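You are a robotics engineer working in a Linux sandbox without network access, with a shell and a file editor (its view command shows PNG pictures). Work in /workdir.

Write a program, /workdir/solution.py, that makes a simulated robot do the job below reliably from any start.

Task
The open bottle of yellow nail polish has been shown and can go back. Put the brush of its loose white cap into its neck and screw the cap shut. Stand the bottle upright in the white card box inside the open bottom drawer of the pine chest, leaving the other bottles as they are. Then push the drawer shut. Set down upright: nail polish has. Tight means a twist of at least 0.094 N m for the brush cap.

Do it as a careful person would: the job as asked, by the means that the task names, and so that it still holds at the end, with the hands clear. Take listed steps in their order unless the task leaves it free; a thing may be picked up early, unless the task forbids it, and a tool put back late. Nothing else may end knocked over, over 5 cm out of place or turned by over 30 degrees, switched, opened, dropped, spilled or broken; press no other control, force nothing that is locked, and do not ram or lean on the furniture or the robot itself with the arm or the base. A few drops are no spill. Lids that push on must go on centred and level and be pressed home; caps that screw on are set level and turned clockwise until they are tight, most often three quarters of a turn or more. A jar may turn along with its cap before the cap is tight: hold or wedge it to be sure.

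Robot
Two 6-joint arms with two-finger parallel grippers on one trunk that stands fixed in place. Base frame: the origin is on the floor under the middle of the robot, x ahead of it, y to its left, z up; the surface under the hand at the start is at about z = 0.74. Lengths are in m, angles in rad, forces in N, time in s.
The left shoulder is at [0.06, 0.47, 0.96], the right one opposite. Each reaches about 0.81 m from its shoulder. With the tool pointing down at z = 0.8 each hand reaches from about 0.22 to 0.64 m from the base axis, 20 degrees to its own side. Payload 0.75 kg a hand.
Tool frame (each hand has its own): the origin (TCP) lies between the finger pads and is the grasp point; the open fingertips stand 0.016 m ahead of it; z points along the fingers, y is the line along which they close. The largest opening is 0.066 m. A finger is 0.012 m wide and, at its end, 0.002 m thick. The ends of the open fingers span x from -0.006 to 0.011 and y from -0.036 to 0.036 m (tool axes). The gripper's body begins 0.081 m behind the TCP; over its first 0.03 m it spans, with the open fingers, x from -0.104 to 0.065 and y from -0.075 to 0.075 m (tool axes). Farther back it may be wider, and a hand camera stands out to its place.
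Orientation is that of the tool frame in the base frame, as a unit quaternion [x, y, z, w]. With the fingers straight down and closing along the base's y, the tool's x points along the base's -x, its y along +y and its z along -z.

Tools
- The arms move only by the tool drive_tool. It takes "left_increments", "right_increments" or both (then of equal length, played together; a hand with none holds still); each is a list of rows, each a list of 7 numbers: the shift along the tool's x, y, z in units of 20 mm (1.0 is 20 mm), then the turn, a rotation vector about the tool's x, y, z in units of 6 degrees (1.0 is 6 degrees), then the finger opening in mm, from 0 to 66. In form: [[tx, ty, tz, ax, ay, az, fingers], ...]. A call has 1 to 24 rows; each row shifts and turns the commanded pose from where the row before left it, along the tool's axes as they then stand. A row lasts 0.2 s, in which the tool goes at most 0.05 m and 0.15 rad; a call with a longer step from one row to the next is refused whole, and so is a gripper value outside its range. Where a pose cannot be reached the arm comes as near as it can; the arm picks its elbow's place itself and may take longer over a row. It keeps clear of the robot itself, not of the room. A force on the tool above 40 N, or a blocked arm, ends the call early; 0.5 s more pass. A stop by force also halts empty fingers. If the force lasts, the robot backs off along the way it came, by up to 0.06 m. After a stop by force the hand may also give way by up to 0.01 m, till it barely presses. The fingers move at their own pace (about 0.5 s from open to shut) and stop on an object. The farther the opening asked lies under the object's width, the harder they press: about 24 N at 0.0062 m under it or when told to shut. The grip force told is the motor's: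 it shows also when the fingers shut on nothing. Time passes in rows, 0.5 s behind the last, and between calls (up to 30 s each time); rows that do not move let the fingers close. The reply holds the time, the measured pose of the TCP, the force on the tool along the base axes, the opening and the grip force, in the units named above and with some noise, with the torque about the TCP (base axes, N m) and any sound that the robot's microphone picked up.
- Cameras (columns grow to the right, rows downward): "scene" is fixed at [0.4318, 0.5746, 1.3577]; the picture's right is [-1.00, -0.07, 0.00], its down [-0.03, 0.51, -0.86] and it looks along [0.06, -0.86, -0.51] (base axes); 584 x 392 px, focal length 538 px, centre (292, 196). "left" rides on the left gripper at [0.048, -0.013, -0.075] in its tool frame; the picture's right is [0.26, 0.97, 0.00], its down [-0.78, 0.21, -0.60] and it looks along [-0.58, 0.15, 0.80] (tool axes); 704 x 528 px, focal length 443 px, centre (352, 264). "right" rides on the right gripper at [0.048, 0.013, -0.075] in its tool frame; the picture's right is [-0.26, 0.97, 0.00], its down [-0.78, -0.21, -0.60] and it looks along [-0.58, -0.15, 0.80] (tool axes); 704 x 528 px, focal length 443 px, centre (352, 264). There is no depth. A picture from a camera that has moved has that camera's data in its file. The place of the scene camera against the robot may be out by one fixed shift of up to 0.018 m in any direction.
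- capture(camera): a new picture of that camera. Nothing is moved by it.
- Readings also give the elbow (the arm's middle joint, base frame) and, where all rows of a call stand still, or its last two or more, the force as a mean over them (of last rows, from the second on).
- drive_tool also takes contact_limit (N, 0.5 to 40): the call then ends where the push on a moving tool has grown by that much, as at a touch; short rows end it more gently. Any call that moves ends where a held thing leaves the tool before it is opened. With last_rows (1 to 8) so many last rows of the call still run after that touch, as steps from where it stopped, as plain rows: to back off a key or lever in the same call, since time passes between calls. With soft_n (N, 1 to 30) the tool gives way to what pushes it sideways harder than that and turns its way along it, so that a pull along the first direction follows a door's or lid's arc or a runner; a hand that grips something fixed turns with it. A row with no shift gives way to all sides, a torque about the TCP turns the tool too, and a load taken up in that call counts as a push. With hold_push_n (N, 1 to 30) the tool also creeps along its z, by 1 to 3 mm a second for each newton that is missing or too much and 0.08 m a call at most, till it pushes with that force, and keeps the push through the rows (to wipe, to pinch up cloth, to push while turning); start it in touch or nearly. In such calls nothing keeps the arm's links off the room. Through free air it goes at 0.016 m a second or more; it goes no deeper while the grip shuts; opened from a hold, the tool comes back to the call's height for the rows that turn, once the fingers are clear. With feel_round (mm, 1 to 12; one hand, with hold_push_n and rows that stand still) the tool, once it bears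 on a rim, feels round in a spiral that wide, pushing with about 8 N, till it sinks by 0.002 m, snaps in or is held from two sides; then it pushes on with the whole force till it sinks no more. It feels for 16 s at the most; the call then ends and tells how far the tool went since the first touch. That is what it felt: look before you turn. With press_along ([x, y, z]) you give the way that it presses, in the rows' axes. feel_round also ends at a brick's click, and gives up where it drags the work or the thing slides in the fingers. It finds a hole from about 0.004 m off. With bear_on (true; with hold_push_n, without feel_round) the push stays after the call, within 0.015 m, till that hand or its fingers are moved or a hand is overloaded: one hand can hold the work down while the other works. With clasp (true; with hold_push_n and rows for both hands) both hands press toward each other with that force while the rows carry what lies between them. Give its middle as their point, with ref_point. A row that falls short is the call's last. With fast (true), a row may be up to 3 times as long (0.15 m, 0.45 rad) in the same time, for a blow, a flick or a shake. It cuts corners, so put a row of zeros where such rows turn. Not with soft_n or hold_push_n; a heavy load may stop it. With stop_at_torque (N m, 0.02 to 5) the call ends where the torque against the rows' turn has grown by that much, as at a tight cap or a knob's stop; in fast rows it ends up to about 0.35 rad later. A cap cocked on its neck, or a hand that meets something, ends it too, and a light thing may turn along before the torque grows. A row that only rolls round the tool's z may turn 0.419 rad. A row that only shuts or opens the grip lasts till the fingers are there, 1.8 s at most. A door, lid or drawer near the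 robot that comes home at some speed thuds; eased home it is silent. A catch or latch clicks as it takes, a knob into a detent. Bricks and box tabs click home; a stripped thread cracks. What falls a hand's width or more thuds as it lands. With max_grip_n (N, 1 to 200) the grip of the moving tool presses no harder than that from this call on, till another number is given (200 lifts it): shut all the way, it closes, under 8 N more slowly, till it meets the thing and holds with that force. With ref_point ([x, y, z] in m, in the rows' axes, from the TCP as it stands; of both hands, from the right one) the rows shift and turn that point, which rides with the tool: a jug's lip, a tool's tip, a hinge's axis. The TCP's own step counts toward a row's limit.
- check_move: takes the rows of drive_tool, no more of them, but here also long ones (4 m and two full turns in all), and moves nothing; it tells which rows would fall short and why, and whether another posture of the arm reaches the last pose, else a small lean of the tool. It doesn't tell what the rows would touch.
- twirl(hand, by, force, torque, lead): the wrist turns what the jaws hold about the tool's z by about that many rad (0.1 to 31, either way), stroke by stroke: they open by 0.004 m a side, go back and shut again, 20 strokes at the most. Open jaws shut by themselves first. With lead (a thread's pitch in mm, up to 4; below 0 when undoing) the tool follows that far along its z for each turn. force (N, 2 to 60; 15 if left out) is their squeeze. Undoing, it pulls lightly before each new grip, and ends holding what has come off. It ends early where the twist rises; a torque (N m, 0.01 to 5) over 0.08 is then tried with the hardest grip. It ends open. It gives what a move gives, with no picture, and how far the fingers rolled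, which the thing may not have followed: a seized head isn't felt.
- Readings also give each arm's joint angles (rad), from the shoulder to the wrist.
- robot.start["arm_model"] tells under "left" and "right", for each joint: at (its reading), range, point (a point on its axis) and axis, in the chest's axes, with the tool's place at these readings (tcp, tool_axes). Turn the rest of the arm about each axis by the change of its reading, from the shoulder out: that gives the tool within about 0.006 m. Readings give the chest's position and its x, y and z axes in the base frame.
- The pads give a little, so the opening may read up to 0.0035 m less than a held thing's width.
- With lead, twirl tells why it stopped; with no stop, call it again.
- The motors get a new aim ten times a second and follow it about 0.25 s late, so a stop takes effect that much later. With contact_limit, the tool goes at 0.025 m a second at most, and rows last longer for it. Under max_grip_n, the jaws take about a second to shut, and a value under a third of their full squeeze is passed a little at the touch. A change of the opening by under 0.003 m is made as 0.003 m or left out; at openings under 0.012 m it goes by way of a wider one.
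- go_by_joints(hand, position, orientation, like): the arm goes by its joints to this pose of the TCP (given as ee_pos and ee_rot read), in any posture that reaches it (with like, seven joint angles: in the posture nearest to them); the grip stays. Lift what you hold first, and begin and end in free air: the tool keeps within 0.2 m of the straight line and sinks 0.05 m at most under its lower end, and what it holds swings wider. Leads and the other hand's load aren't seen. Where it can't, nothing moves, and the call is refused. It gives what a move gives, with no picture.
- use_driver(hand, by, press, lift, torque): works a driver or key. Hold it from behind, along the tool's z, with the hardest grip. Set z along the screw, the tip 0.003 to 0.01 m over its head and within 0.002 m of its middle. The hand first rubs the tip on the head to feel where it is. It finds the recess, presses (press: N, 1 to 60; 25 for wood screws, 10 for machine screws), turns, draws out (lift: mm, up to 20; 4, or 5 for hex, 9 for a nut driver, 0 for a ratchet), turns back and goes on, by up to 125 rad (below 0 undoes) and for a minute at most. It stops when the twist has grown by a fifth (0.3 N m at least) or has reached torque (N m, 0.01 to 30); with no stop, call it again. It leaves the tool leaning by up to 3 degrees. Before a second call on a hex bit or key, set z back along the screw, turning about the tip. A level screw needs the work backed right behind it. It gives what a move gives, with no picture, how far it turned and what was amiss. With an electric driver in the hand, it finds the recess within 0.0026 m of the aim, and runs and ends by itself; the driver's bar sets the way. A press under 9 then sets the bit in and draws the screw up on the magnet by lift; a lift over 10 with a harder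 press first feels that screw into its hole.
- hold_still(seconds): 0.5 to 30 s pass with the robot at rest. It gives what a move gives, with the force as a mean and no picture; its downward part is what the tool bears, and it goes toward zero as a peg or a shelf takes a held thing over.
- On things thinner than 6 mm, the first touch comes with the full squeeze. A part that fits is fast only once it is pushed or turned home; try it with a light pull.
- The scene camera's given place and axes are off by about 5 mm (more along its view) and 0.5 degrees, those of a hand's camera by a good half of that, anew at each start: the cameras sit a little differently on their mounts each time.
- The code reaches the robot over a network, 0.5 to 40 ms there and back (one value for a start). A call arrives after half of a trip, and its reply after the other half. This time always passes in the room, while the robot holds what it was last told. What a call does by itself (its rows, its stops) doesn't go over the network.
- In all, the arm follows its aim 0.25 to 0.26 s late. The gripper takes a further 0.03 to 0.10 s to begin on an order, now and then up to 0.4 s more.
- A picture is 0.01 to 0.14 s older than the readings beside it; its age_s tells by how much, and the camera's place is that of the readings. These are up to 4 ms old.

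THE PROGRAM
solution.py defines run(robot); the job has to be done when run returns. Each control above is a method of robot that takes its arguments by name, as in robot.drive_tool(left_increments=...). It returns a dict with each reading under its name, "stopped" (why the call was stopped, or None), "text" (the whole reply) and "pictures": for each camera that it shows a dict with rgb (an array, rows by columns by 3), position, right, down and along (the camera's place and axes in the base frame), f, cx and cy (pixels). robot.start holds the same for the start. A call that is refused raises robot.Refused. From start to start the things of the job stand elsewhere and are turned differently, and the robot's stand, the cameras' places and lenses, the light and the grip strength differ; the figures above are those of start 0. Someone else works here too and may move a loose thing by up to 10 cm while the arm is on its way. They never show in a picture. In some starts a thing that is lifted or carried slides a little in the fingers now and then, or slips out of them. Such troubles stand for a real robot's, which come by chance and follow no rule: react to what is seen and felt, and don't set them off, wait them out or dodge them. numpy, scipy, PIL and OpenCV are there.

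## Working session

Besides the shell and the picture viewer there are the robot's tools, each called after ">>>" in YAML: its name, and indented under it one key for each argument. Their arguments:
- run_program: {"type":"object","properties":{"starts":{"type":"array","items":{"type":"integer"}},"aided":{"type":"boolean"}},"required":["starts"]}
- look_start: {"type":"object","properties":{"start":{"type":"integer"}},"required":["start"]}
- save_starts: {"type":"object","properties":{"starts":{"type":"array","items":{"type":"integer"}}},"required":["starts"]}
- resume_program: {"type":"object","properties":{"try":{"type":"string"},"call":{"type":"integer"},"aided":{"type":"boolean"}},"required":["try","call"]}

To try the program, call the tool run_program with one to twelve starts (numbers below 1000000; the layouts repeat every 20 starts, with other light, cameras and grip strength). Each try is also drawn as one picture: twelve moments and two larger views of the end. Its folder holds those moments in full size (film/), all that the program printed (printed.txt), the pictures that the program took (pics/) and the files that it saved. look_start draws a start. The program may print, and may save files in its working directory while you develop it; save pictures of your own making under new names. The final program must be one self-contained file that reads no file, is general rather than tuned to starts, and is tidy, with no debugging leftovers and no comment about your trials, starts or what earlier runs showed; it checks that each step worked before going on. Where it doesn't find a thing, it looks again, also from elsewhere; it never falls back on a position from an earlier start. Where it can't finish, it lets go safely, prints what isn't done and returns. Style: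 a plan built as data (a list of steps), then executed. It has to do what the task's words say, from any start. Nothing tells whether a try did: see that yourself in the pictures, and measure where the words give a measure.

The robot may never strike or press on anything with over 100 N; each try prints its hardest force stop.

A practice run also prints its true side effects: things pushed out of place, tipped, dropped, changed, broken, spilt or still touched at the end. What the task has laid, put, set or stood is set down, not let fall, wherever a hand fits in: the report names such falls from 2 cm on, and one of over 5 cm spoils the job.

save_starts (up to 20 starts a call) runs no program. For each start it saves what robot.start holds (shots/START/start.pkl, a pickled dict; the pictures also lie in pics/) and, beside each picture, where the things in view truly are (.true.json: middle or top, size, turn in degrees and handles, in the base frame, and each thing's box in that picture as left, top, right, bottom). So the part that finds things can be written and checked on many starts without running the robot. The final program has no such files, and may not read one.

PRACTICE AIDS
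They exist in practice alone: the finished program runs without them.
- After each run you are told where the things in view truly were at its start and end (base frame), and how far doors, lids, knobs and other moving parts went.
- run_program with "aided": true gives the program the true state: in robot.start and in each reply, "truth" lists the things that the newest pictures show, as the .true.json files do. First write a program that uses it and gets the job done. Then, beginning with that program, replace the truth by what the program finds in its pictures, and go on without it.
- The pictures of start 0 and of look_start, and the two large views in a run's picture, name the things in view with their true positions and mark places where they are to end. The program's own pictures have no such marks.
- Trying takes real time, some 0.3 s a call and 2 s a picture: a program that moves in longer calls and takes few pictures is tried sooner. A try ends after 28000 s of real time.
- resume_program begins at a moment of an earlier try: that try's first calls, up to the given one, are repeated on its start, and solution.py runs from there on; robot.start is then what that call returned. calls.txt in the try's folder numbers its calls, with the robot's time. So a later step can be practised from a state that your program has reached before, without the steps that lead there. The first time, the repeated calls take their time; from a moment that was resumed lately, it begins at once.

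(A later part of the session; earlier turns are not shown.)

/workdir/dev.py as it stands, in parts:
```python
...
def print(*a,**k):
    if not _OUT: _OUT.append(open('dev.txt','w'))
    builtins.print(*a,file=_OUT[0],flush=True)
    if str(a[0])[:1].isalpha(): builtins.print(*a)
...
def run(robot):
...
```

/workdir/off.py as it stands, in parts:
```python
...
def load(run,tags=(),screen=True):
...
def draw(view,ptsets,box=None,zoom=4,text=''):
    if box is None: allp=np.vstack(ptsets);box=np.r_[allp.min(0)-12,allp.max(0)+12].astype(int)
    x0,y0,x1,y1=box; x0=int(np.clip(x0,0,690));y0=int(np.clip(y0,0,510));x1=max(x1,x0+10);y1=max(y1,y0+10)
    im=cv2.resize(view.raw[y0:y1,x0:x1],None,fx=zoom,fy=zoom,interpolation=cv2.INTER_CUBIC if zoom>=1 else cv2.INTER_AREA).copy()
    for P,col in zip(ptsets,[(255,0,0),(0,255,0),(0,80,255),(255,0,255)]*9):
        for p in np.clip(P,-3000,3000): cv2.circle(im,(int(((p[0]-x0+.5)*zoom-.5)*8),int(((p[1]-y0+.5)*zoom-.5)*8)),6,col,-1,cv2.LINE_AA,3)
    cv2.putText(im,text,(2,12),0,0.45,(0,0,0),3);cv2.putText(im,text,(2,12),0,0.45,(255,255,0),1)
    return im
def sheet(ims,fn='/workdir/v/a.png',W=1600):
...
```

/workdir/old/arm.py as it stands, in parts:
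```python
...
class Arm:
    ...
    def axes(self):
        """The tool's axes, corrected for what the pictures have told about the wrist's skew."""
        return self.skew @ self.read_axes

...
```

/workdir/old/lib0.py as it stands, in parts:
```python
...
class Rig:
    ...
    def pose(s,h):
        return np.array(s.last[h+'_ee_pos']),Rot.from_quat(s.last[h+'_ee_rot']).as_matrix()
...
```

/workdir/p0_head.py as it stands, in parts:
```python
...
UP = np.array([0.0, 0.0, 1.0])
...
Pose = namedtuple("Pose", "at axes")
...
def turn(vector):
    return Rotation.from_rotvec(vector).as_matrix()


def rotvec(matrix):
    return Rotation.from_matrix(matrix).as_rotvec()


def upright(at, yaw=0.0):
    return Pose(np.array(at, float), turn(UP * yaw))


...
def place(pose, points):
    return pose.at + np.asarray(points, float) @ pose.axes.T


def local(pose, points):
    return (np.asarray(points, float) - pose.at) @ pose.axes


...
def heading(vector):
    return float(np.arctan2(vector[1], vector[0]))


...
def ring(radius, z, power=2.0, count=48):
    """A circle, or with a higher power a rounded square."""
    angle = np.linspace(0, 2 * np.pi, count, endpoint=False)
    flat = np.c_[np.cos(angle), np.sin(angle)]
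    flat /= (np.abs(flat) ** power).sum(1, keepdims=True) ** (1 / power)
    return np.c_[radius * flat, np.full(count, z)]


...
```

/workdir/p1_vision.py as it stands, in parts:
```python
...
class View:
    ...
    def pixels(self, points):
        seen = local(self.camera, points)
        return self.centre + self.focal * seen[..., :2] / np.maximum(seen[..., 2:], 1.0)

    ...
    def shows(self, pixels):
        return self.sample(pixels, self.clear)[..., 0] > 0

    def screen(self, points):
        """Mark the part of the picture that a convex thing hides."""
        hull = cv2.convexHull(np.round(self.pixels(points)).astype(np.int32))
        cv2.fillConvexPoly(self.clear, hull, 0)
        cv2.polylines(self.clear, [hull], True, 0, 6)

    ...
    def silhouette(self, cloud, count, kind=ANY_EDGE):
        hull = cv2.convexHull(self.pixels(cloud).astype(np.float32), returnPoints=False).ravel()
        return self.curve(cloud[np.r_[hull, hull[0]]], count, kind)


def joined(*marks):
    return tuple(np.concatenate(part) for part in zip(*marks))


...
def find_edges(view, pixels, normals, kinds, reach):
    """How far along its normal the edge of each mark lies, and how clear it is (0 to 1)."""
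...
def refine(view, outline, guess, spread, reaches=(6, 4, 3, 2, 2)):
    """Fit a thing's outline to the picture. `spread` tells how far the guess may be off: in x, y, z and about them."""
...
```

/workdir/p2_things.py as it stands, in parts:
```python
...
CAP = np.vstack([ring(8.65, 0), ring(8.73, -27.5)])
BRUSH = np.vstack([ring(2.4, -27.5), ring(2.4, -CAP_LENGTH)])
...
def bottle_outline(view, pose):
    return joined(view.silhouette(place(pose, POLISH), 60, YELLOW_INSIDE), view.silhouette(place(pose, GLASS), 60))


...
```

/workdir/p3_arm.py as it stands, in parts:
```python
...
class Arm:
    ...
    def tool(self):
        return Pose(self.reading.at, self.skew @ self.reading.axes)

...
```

View /workdir/v/a.png

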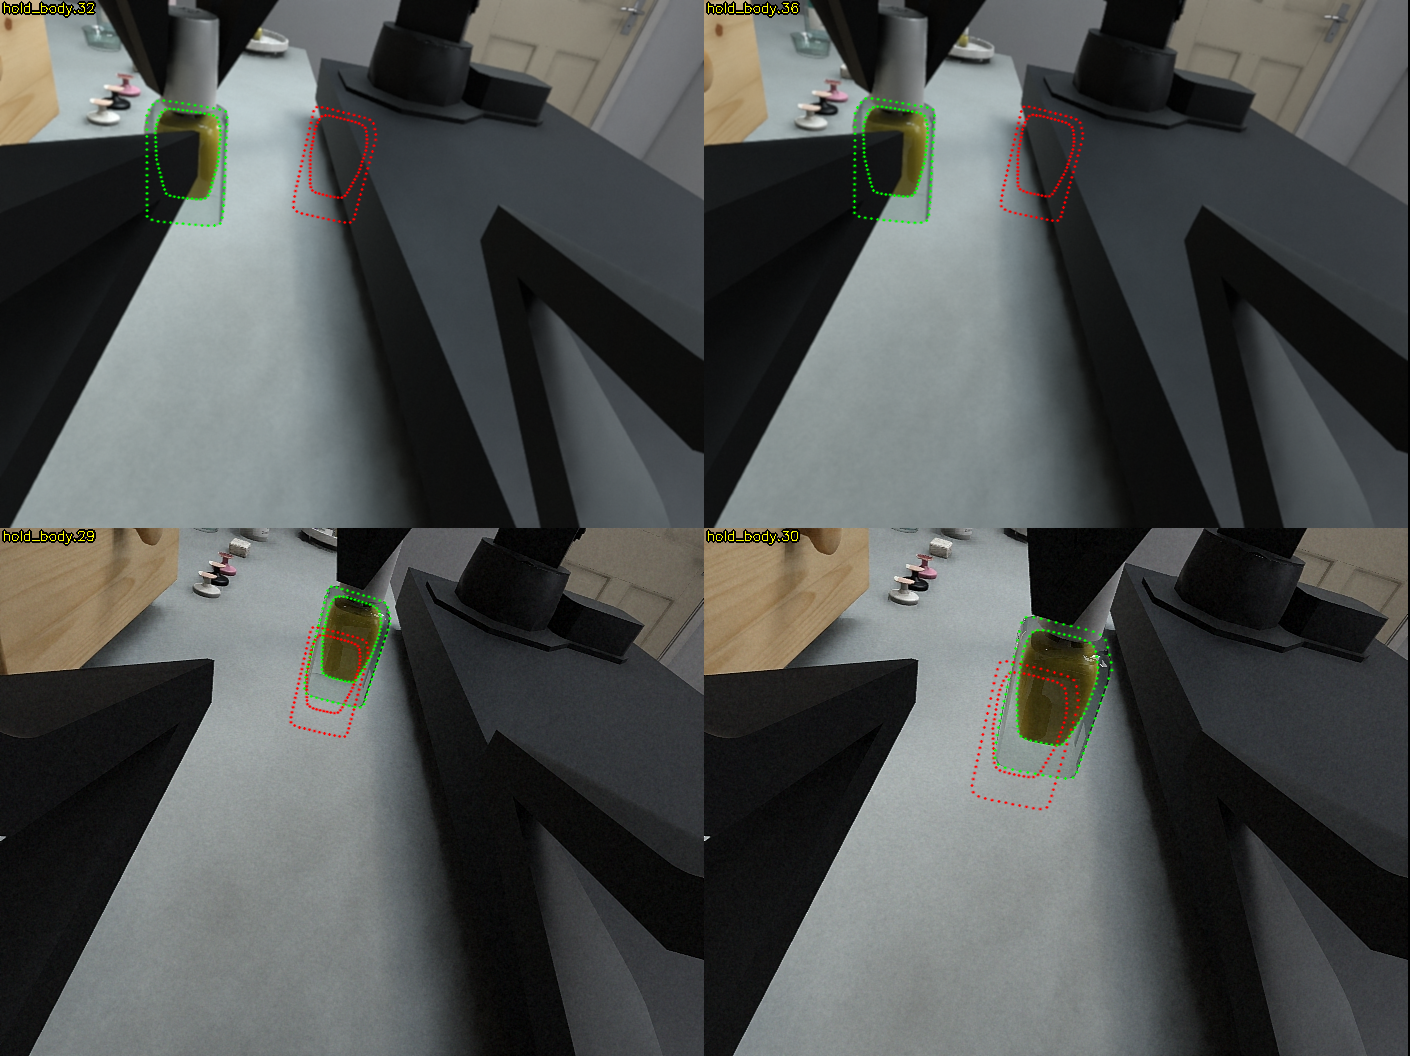

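```bash
cd /workdir && python - <<'EOF'
from off import *
REF=pickle.load(open('ref.pkl','rb'));ims=[]
for r in ('020_start7','022_start103','022_start105','022_start111','022_start115','022_start2'):
  for v in load(r):
    o=REF.get((r,v.tag),{})
    if 'cap' in o and 'bottle' in o and o['bottle'][1]>.7:
        c,b=Pose(*o['cap'][0]),Pose(*o['bottle'][0]);h=local(b,c.at)[2]
        if h<73:
            v.screen(place(c,CAP));g=Pose(b.at,c.axes@turn(UP*heading((c.axes.T@b.axes)[:,0])))
            f=refine(v,bottle_outline,g,[4,4,4,1e-4,1e-4,.1]);n=local(v.tool,place(f.pose,[0,0,50]))-local(v.tool,place(c,[0,0,-20]))
            print(r[4:],v.tag,'w%.0f'%v.width,'%.2f'%f.score,'neck-cap',n[:2],'h %.1f'%local(f.pose,c.at)[2],'free tilt',np.degrees(rotvec(b.axes@g.axes.T))@v.tool.axes,'cap rel',local(v.tool,c.at))
        if 108<h<135 and len(ims)<10 and (not ims or last!=r or h<115):
            last=r;P=[v.pixels(place(b,ring(a,z))) for a,z in((6,50),(4,50),(6,38))];box=np.r_[P[0].min(0)-20,P[0].max(0)+14].astype(int)
            ims.append(draw(v,P[:2],box,4.5,r[-3:]+' %.0f'%h))
sheet(ims)
EOF
```

```text
start7 insert_brush.19 w44 0.80 neck-cap [0.29 0.09] h 68.4 free tilt [-0.12 -0.25  0.  ] cap rel [-1.77  0.88 -6.87]
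start7 screw_down.22 w17 0.82 neck-cap [0.11 0.13] h 68.2 free tilt [-0.57 -0.58 -0.  ] cap rel [-1.36 -0.09 -8.21]
start7 screw_down.23 w17 0.87 neck-cap [-0.01  0.  ] h 67.0 free tilt [ 0.23 -0.6   0.  ] cap rel [-1.66 -0.09 -7.9 ]
start7 hold_out.24 w17 0.91 neck-cap [-0.14 -0.06] h 67.5 free tilt [ 0.29 -0.47  0.  ] cap rel [-1.63 -0.1  -7.93]
start7 hold_out.25 w17 0.88 neck-cap [-0.17  0.26] h 67.5 free tilt [-0.1  -0.87 -0.  ] cap rel [-1.49 -0.02 -8.24]
start7 take_back.31 w17 0.76 neck-cap [0.25 0.29] h 64.9 free tilt [-0.16 -0.68 -0.02] cap rel [-1.38  0.5  -7.66]
start105 screw_down.25 w44 0.95 neck-cap [ 0.14 -0.16] h 68.4 free tilt [ 0.14 -0.2  -0.  ] cap rel [-12.56   4.98  52.78]
start105 screw_down.29 w17 0.86 neck-cap [0.4  0.31] h 65.7 free tilt [ 0.05 -0.89 -0.01] cap rel [-1.51 -0.02 -8.23]
start105 hold_out.30 w17 0.82 neck-cap [0.25 0.28] h 65.9 free tilt [ 0.04 -0.99 -0.01] cap rel [-1.56 -0.02 -8.19]
start105 hold_out.31 w17 0.81 neck-cap [0.31 0.42] h 65.7 free tilt [ 0.21 -1.25 -0.01] cap rel [-1.5   0.02 -8.28]
start105 hold_out.33 w17 0.80 neck-cap [0.32 0.43] h 65.7 free tilt [-0.28 -1.43 -0.02] cap rel [-1.48  0.01 -8.29]
start105 hold_out.35 w17 0.81 neck-cap [0.31 0.44] h 65.7 free tilt [-0.28 -1.33 -0.01] cap rel [-1.47  0.04 -8.32]
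start105 hold_out.37 w17 0.81 neck-cap [0.26 0.41] h 65.8 free tilt [-0.34 -1.44  0.  ] cap rel [-1.47  0.03 -8.32]
start111 insert_brush.21 w44 0.78 neck-cap [0.03 0.3 ] h 68.6 free tilt [ 0.11 -0.77  0.03] cap rel [-1.56 -1.79 -6.3 ]
start111 make_room.22 w52 0.81 neck-cap [-0.08 -0.25] h 68.0 free tilt [ 1.52 -0.15  0.01] cap rel [ 0.29  0.81 54.89]
start111 make_room.23 w52 0.78 neck-cap [-0.1 -0.3] h 68.8 free tilt [ 1.37 -0.66  0.04] cap rel [-0.57 -3.05 18.64]
start111 make_room.24 w52 0.90 neck-cap [0.18 0.21] h 68.1 free tilt [ 0.54 -0.39  0.01] cap rel [-0.09  1.32 16.42]
start111 screw_down.26 w17 0.75 neck-cap [0.08 0.23] h 66.3 free tilt [ 0.59 -0.98 -0.01] cap rel [-1.29 -0.1  -7.46]
start111 hold_out.27 w17 0.77 neck-cap [0.07 0.2 ] h 66.1 free tilt [ 0.53 -0.93 -0.01] cap rel [-1.43 -0.11 -7.3 ]
start111 hold_out.28 w17 0.63 neck-cap [-0.16  0.03] h 67.1 free tilt [ 0.99 -1.32  0.01] cap rel [-1.16 -0.06 -7.8 ]
start111 stand_in_box.36 w17 0.69 neck-cap [0.04 0.21] h 65.4 free tilt [ 0.7  -1.06 -0.01] cap rel [-1.1   0.3  -7.85]
```

View /workdir/v/a.png

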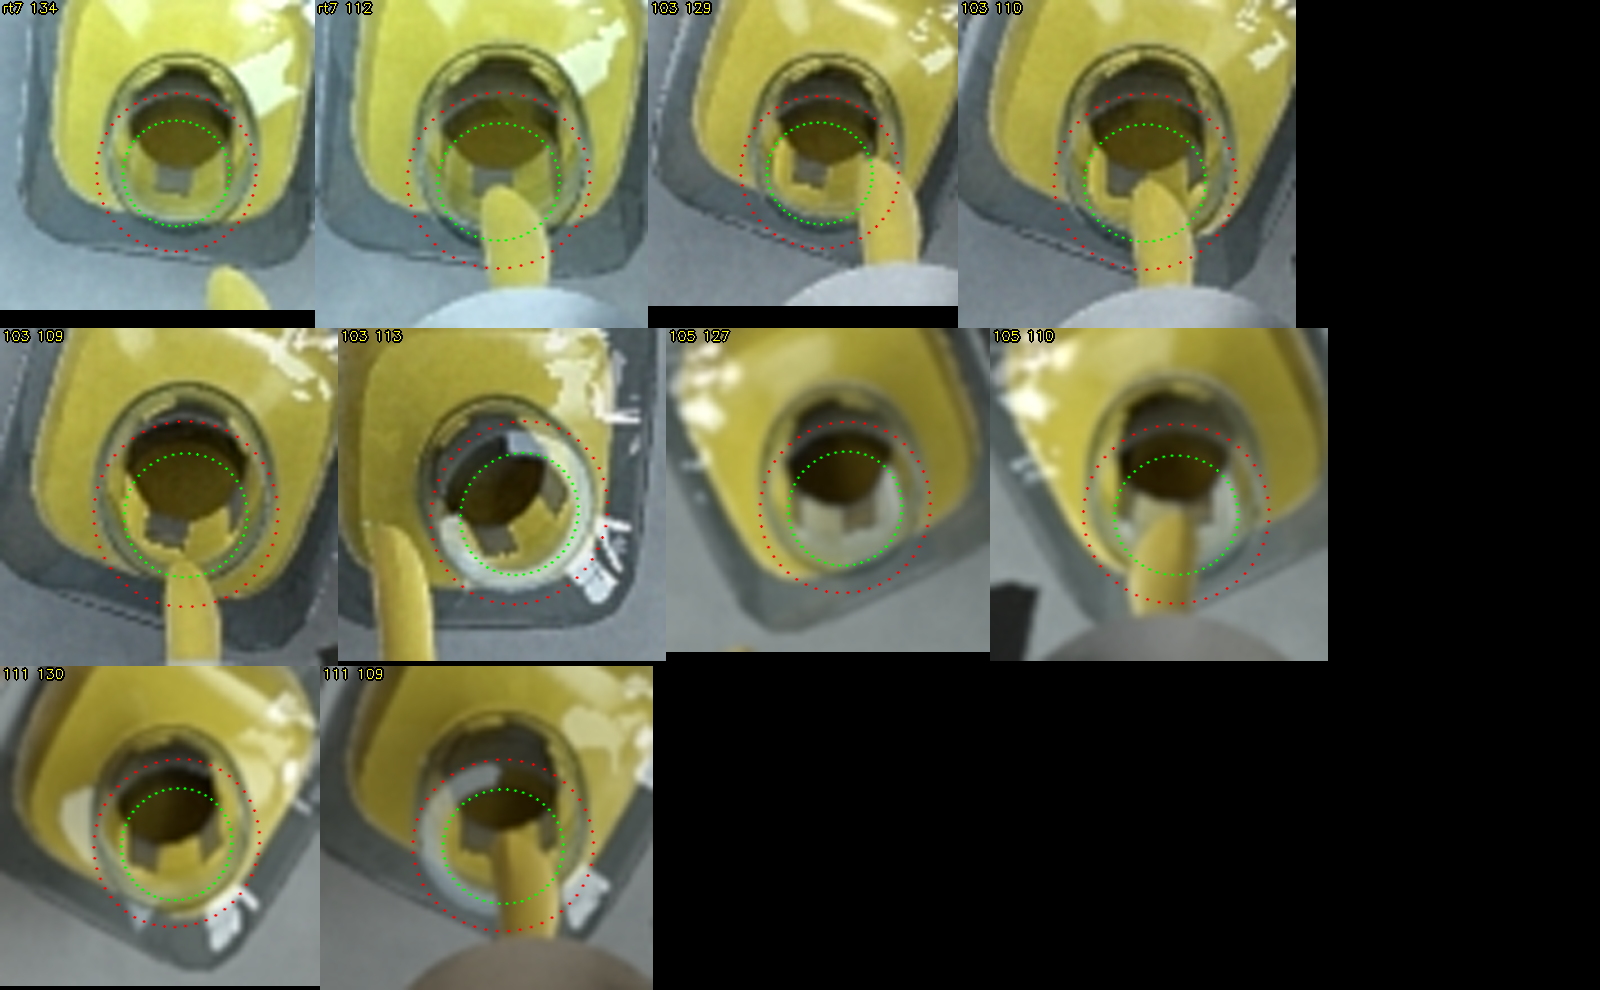

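```bash
cd /workdir && cat > c6.py <<'EOF'
from off import *
from scipy.optimize import minimize
REF=pickle.load(open('ref.pkl','rb'));V=[]
for r in ('020_start7','022_start103','022_start105','022_start111','022_start115','022_start2','022_start116'):
  n=0
  for v in load(r):
    o=REF.get((r,v.tag),{})
    if 'bottle' in o and o['bottle'][1]>.85 and n<5 and v.tag.startswith(('insert','fetch')):
        b=Pose(*o['bottle'][0])
        if 'cap' in o:
            c=Pose(*o['cap'][0])
            if local(b,c.at)[2]<104: continue
            v.screen(place(c,CAP));v.screen(place(c,BRUSH))
        v.b=refine(v,bottle_outline,upright(b.at,heading(b.axes[:,0])),[4,4,4,.01,.01,.1]).pose;V.append(v);n+=1
print(len(V))
def model(p):
    N=np.vstack([ring(p[0],p[1]),ring(p[2],p[3])])
    return lambda view,pose:joined(bottle_outline(view,pose),view.silhouette(place(pose,N),48))
def cost(p):
    s=0
    for v in V:
        pts,nm,k=v.silhouette(place(v.b,np.vstack([ring(p[0],p[1]),ring(p[2],p[3])])),48);px=v.pixels(pts)
        off,w=find_edges(v,px,nm,k,3);sh=v.shows(px)
        t=np.linalg.lstsq((nm*(w*sh)[:,None]),off*w*sh,rcond=None)[0].clip(-1.5,1.5);s+=(w*sh*np.exp(-(off-nm@t)**2)).sum()/sh.sum()
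    return -s/len(V)
res=sorted((cost((r,z0,r,z1)),r,z0,z1) for r in(5.4,5.7,6.0) for z0 in (35,36,37,38,39,40) for z1 in (46,47,48,49))
print(res[:6]);_,r,z0,z1=res[0];m=minimize(cost,(r,z0,r,z1),method='Nelder-Mead',options=dict(maxfev=200,initial_simplex=np.array((r,z0,r,z1))+np.vstack([np.zeros(4),np.diag([.2,.6,.2,.6])])));print(m.x,m.fun)
ims=[]
for v in V:
    f=refine(v,model(m.x),v.b,[4,4,4,.05,.05,.1],(4,3,2,2,2));g=refine(v,bottle_outline,v.b,[4,4,4,.05,.05,.1],(4,3,2,2,2))
    print(v.run,v.tag,'%.2f'%f.score,np.degrees(f.pose.axes[:,2]@v.tool.axes)[:2]-np.degrees(UP@v.tool.axes)[:2],np.degrees(g.pose.axes[:,2]@v.tool.axes)[:2]-np.degrees(UP@v.tool.axes)[:2],place(f.pose,[0,0,48]))
    P=v.pixels(model(m.x)(v,f.pose)[0][120:]);ims.append(draw(v,[P],None,3.3,v.run[-3:]))
sheet(ims[::2])
EOF
time python c6.py
```

```text
32
[(np.float64(-0.7003204741430185), 6.0, 40, 46), (np.float64(-0.6602590715119215), 6.0, 39, 46), (np.float64(-0.6500106004583243), 6.0, 40, 47), (np.float64(-0.611661591382016), 6.0, 40, 48), (np.float64(-0.6041321460838948), 5.7, 39, 47), (np.float64(-0.6039587372890165), 5.7, 38, 46)]
[ 6.08 40.02  6.01 45.75] -0.7138016046507097
020_start7 insert_brush.13 0.90 [-0.33 -0.3 ] [-0.29 -0.88] [274.37 -77.31 788.39]
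020_start7 insert_brush.14 0.90 [-0.54  0.02] [-0.38 -0.66] [274.46 -77.33 788.62]
020_start7 insert_brush.15 0.90 [-0.71  0.11] [-0.17 -0.7 ] [274.67 -77.14 788.75]
022_start103 insert_brush.12 0.87 [ 0.18 -0.79] [ 0.29 -1.21] [321.95 -94.23 789.49]
022_start103 insert_brush.13 0.91 [ 0.03 -0.48] [ 0.47 -0.69] [322.19 -94.08 790.47]
022_start103 insert_brush.14 0.89 [ 0.11 -0.38] [ 0.26 -0.65] [322.86 -94.58 790.48]
022_start103 insert_brush.25 0.94 [ 5.23 -0.04] [ 5.52 -0.6 ] [327.43 -86.99 789.83]
022_start103 insert_brush.26 0.94 [5.21 0.14] [4.42 0.9 ] [326.8  -87.84 789.04]
022_start105 fetch_bottle.7 0.90 [-0.3   0.48] [-0.11  1.02] [389.4  -47.31 789.21]
022_start105 fetch_bottle.8 0.90 [-0.29  0.91] [0.7  1.45] [389.05 -47.33 789.48]
022_start105 fetch_bottle.9 0.89 [-0.39  1.09] [0.78 1.68] [319.03 -29.52 789.64]
022_start105 insert_brush.14 0.89 [-0.78  0.77] [-0.48  0.58] [324.05 -21.01 789.69]
022_start105 insert_brush.15 0.91 [-0.7   0.93] [-0.32  0.97] [324.14 -21.97 789.66]
022_start111 insert_brush.12 0.90 [-1.28 -1.3 ] [-0.72 -1.14] [ 391.41 -134.78  789.75]
022_start111 insert_brush.14 0.92 [-1.41 -1.47] [-1.04 -1.22] [ 391.04 -134.74  788.3 ]
022_start111 insert_brush.15 0.90 [-1.26 -1.38] [-0.77 -1.17] [ 391.29 -134.3   789.06]
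022_start111 insert_brush.16 0.90 [-1.24 -1.45] [-0.49 -1.18] [ 391.12 -133.9   789.42]
022_start115 insert_brush.11 0.88 [ 0.01 -0.  ] [0.03 0.36] [413.4  -42.21 790.45]
022_start115 insert_brush.12 0.92 [-0.15  0.15] [0.23 0.47] [413.43 -42.29 790.73]
022_start115 insert_brush.13 0.89 [-0.21  0.18] [0.28 0.42] [413.21 -42.11 790.68]
022_start115 insert_brush.14 0.88 [-0.23  0.16] [0.2  0.41] [413.61 -41.63 790.5 ]
022_start115 insert_brush.18 0.87 [-0.2  0.1] [0.04 0.4 ] [413.97 -41.42 790.13]
022_start2 insert_brush.11 0.89 [-0.29  0.07] [-0.06 -0.44] [277.09  87.39 787.68]
022_start2 insert_brush.13 0.89 [-0.12  0.11] [ 0.09 -0.52] [276.96  87.39 788.47]
022_start2 insert_brush.14 0.90 [-0.2  0.3] [-0.29 -0.76] [276.44  87.62 786.87]
022_start2 insert_brush.16 0.86 [-0.19 -0.01] [-0.67 -0.55] [277.   87.8 788.1]
022_start2 insert_brush.17 0.93 [-0.1   0.33] [-0.24 -0.51] [276.3   87.49 787.  ]
022_start116 insert_brush.11 0.92 [ 0.15 -0.24] [ 0.48 -0.25] [342.04  19.95 793.07]
022_start116 insert_brush.13 0.91 [ 0.13 -0.19] [ 0.27 -0.19] [342.07  20.09 792.99]
022_start116 insert_brush.14 0.96 [ 0.18 -0.15] [ 0.55 -0.3 ] [342.06  19.89 793.18]
022_start116 insert_brush.15 0.93 [ 0.14 -0.19] [ 0.49 -0.25] [341.92  19.73 793.13]
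022_start116 insert_brush.38 0.79 [-5.25  3.17] [-5.41  2.93] [351.05  13.81 789.22]
real	0m6.661s
user	0m6.270s
sys	0m0.456s
```

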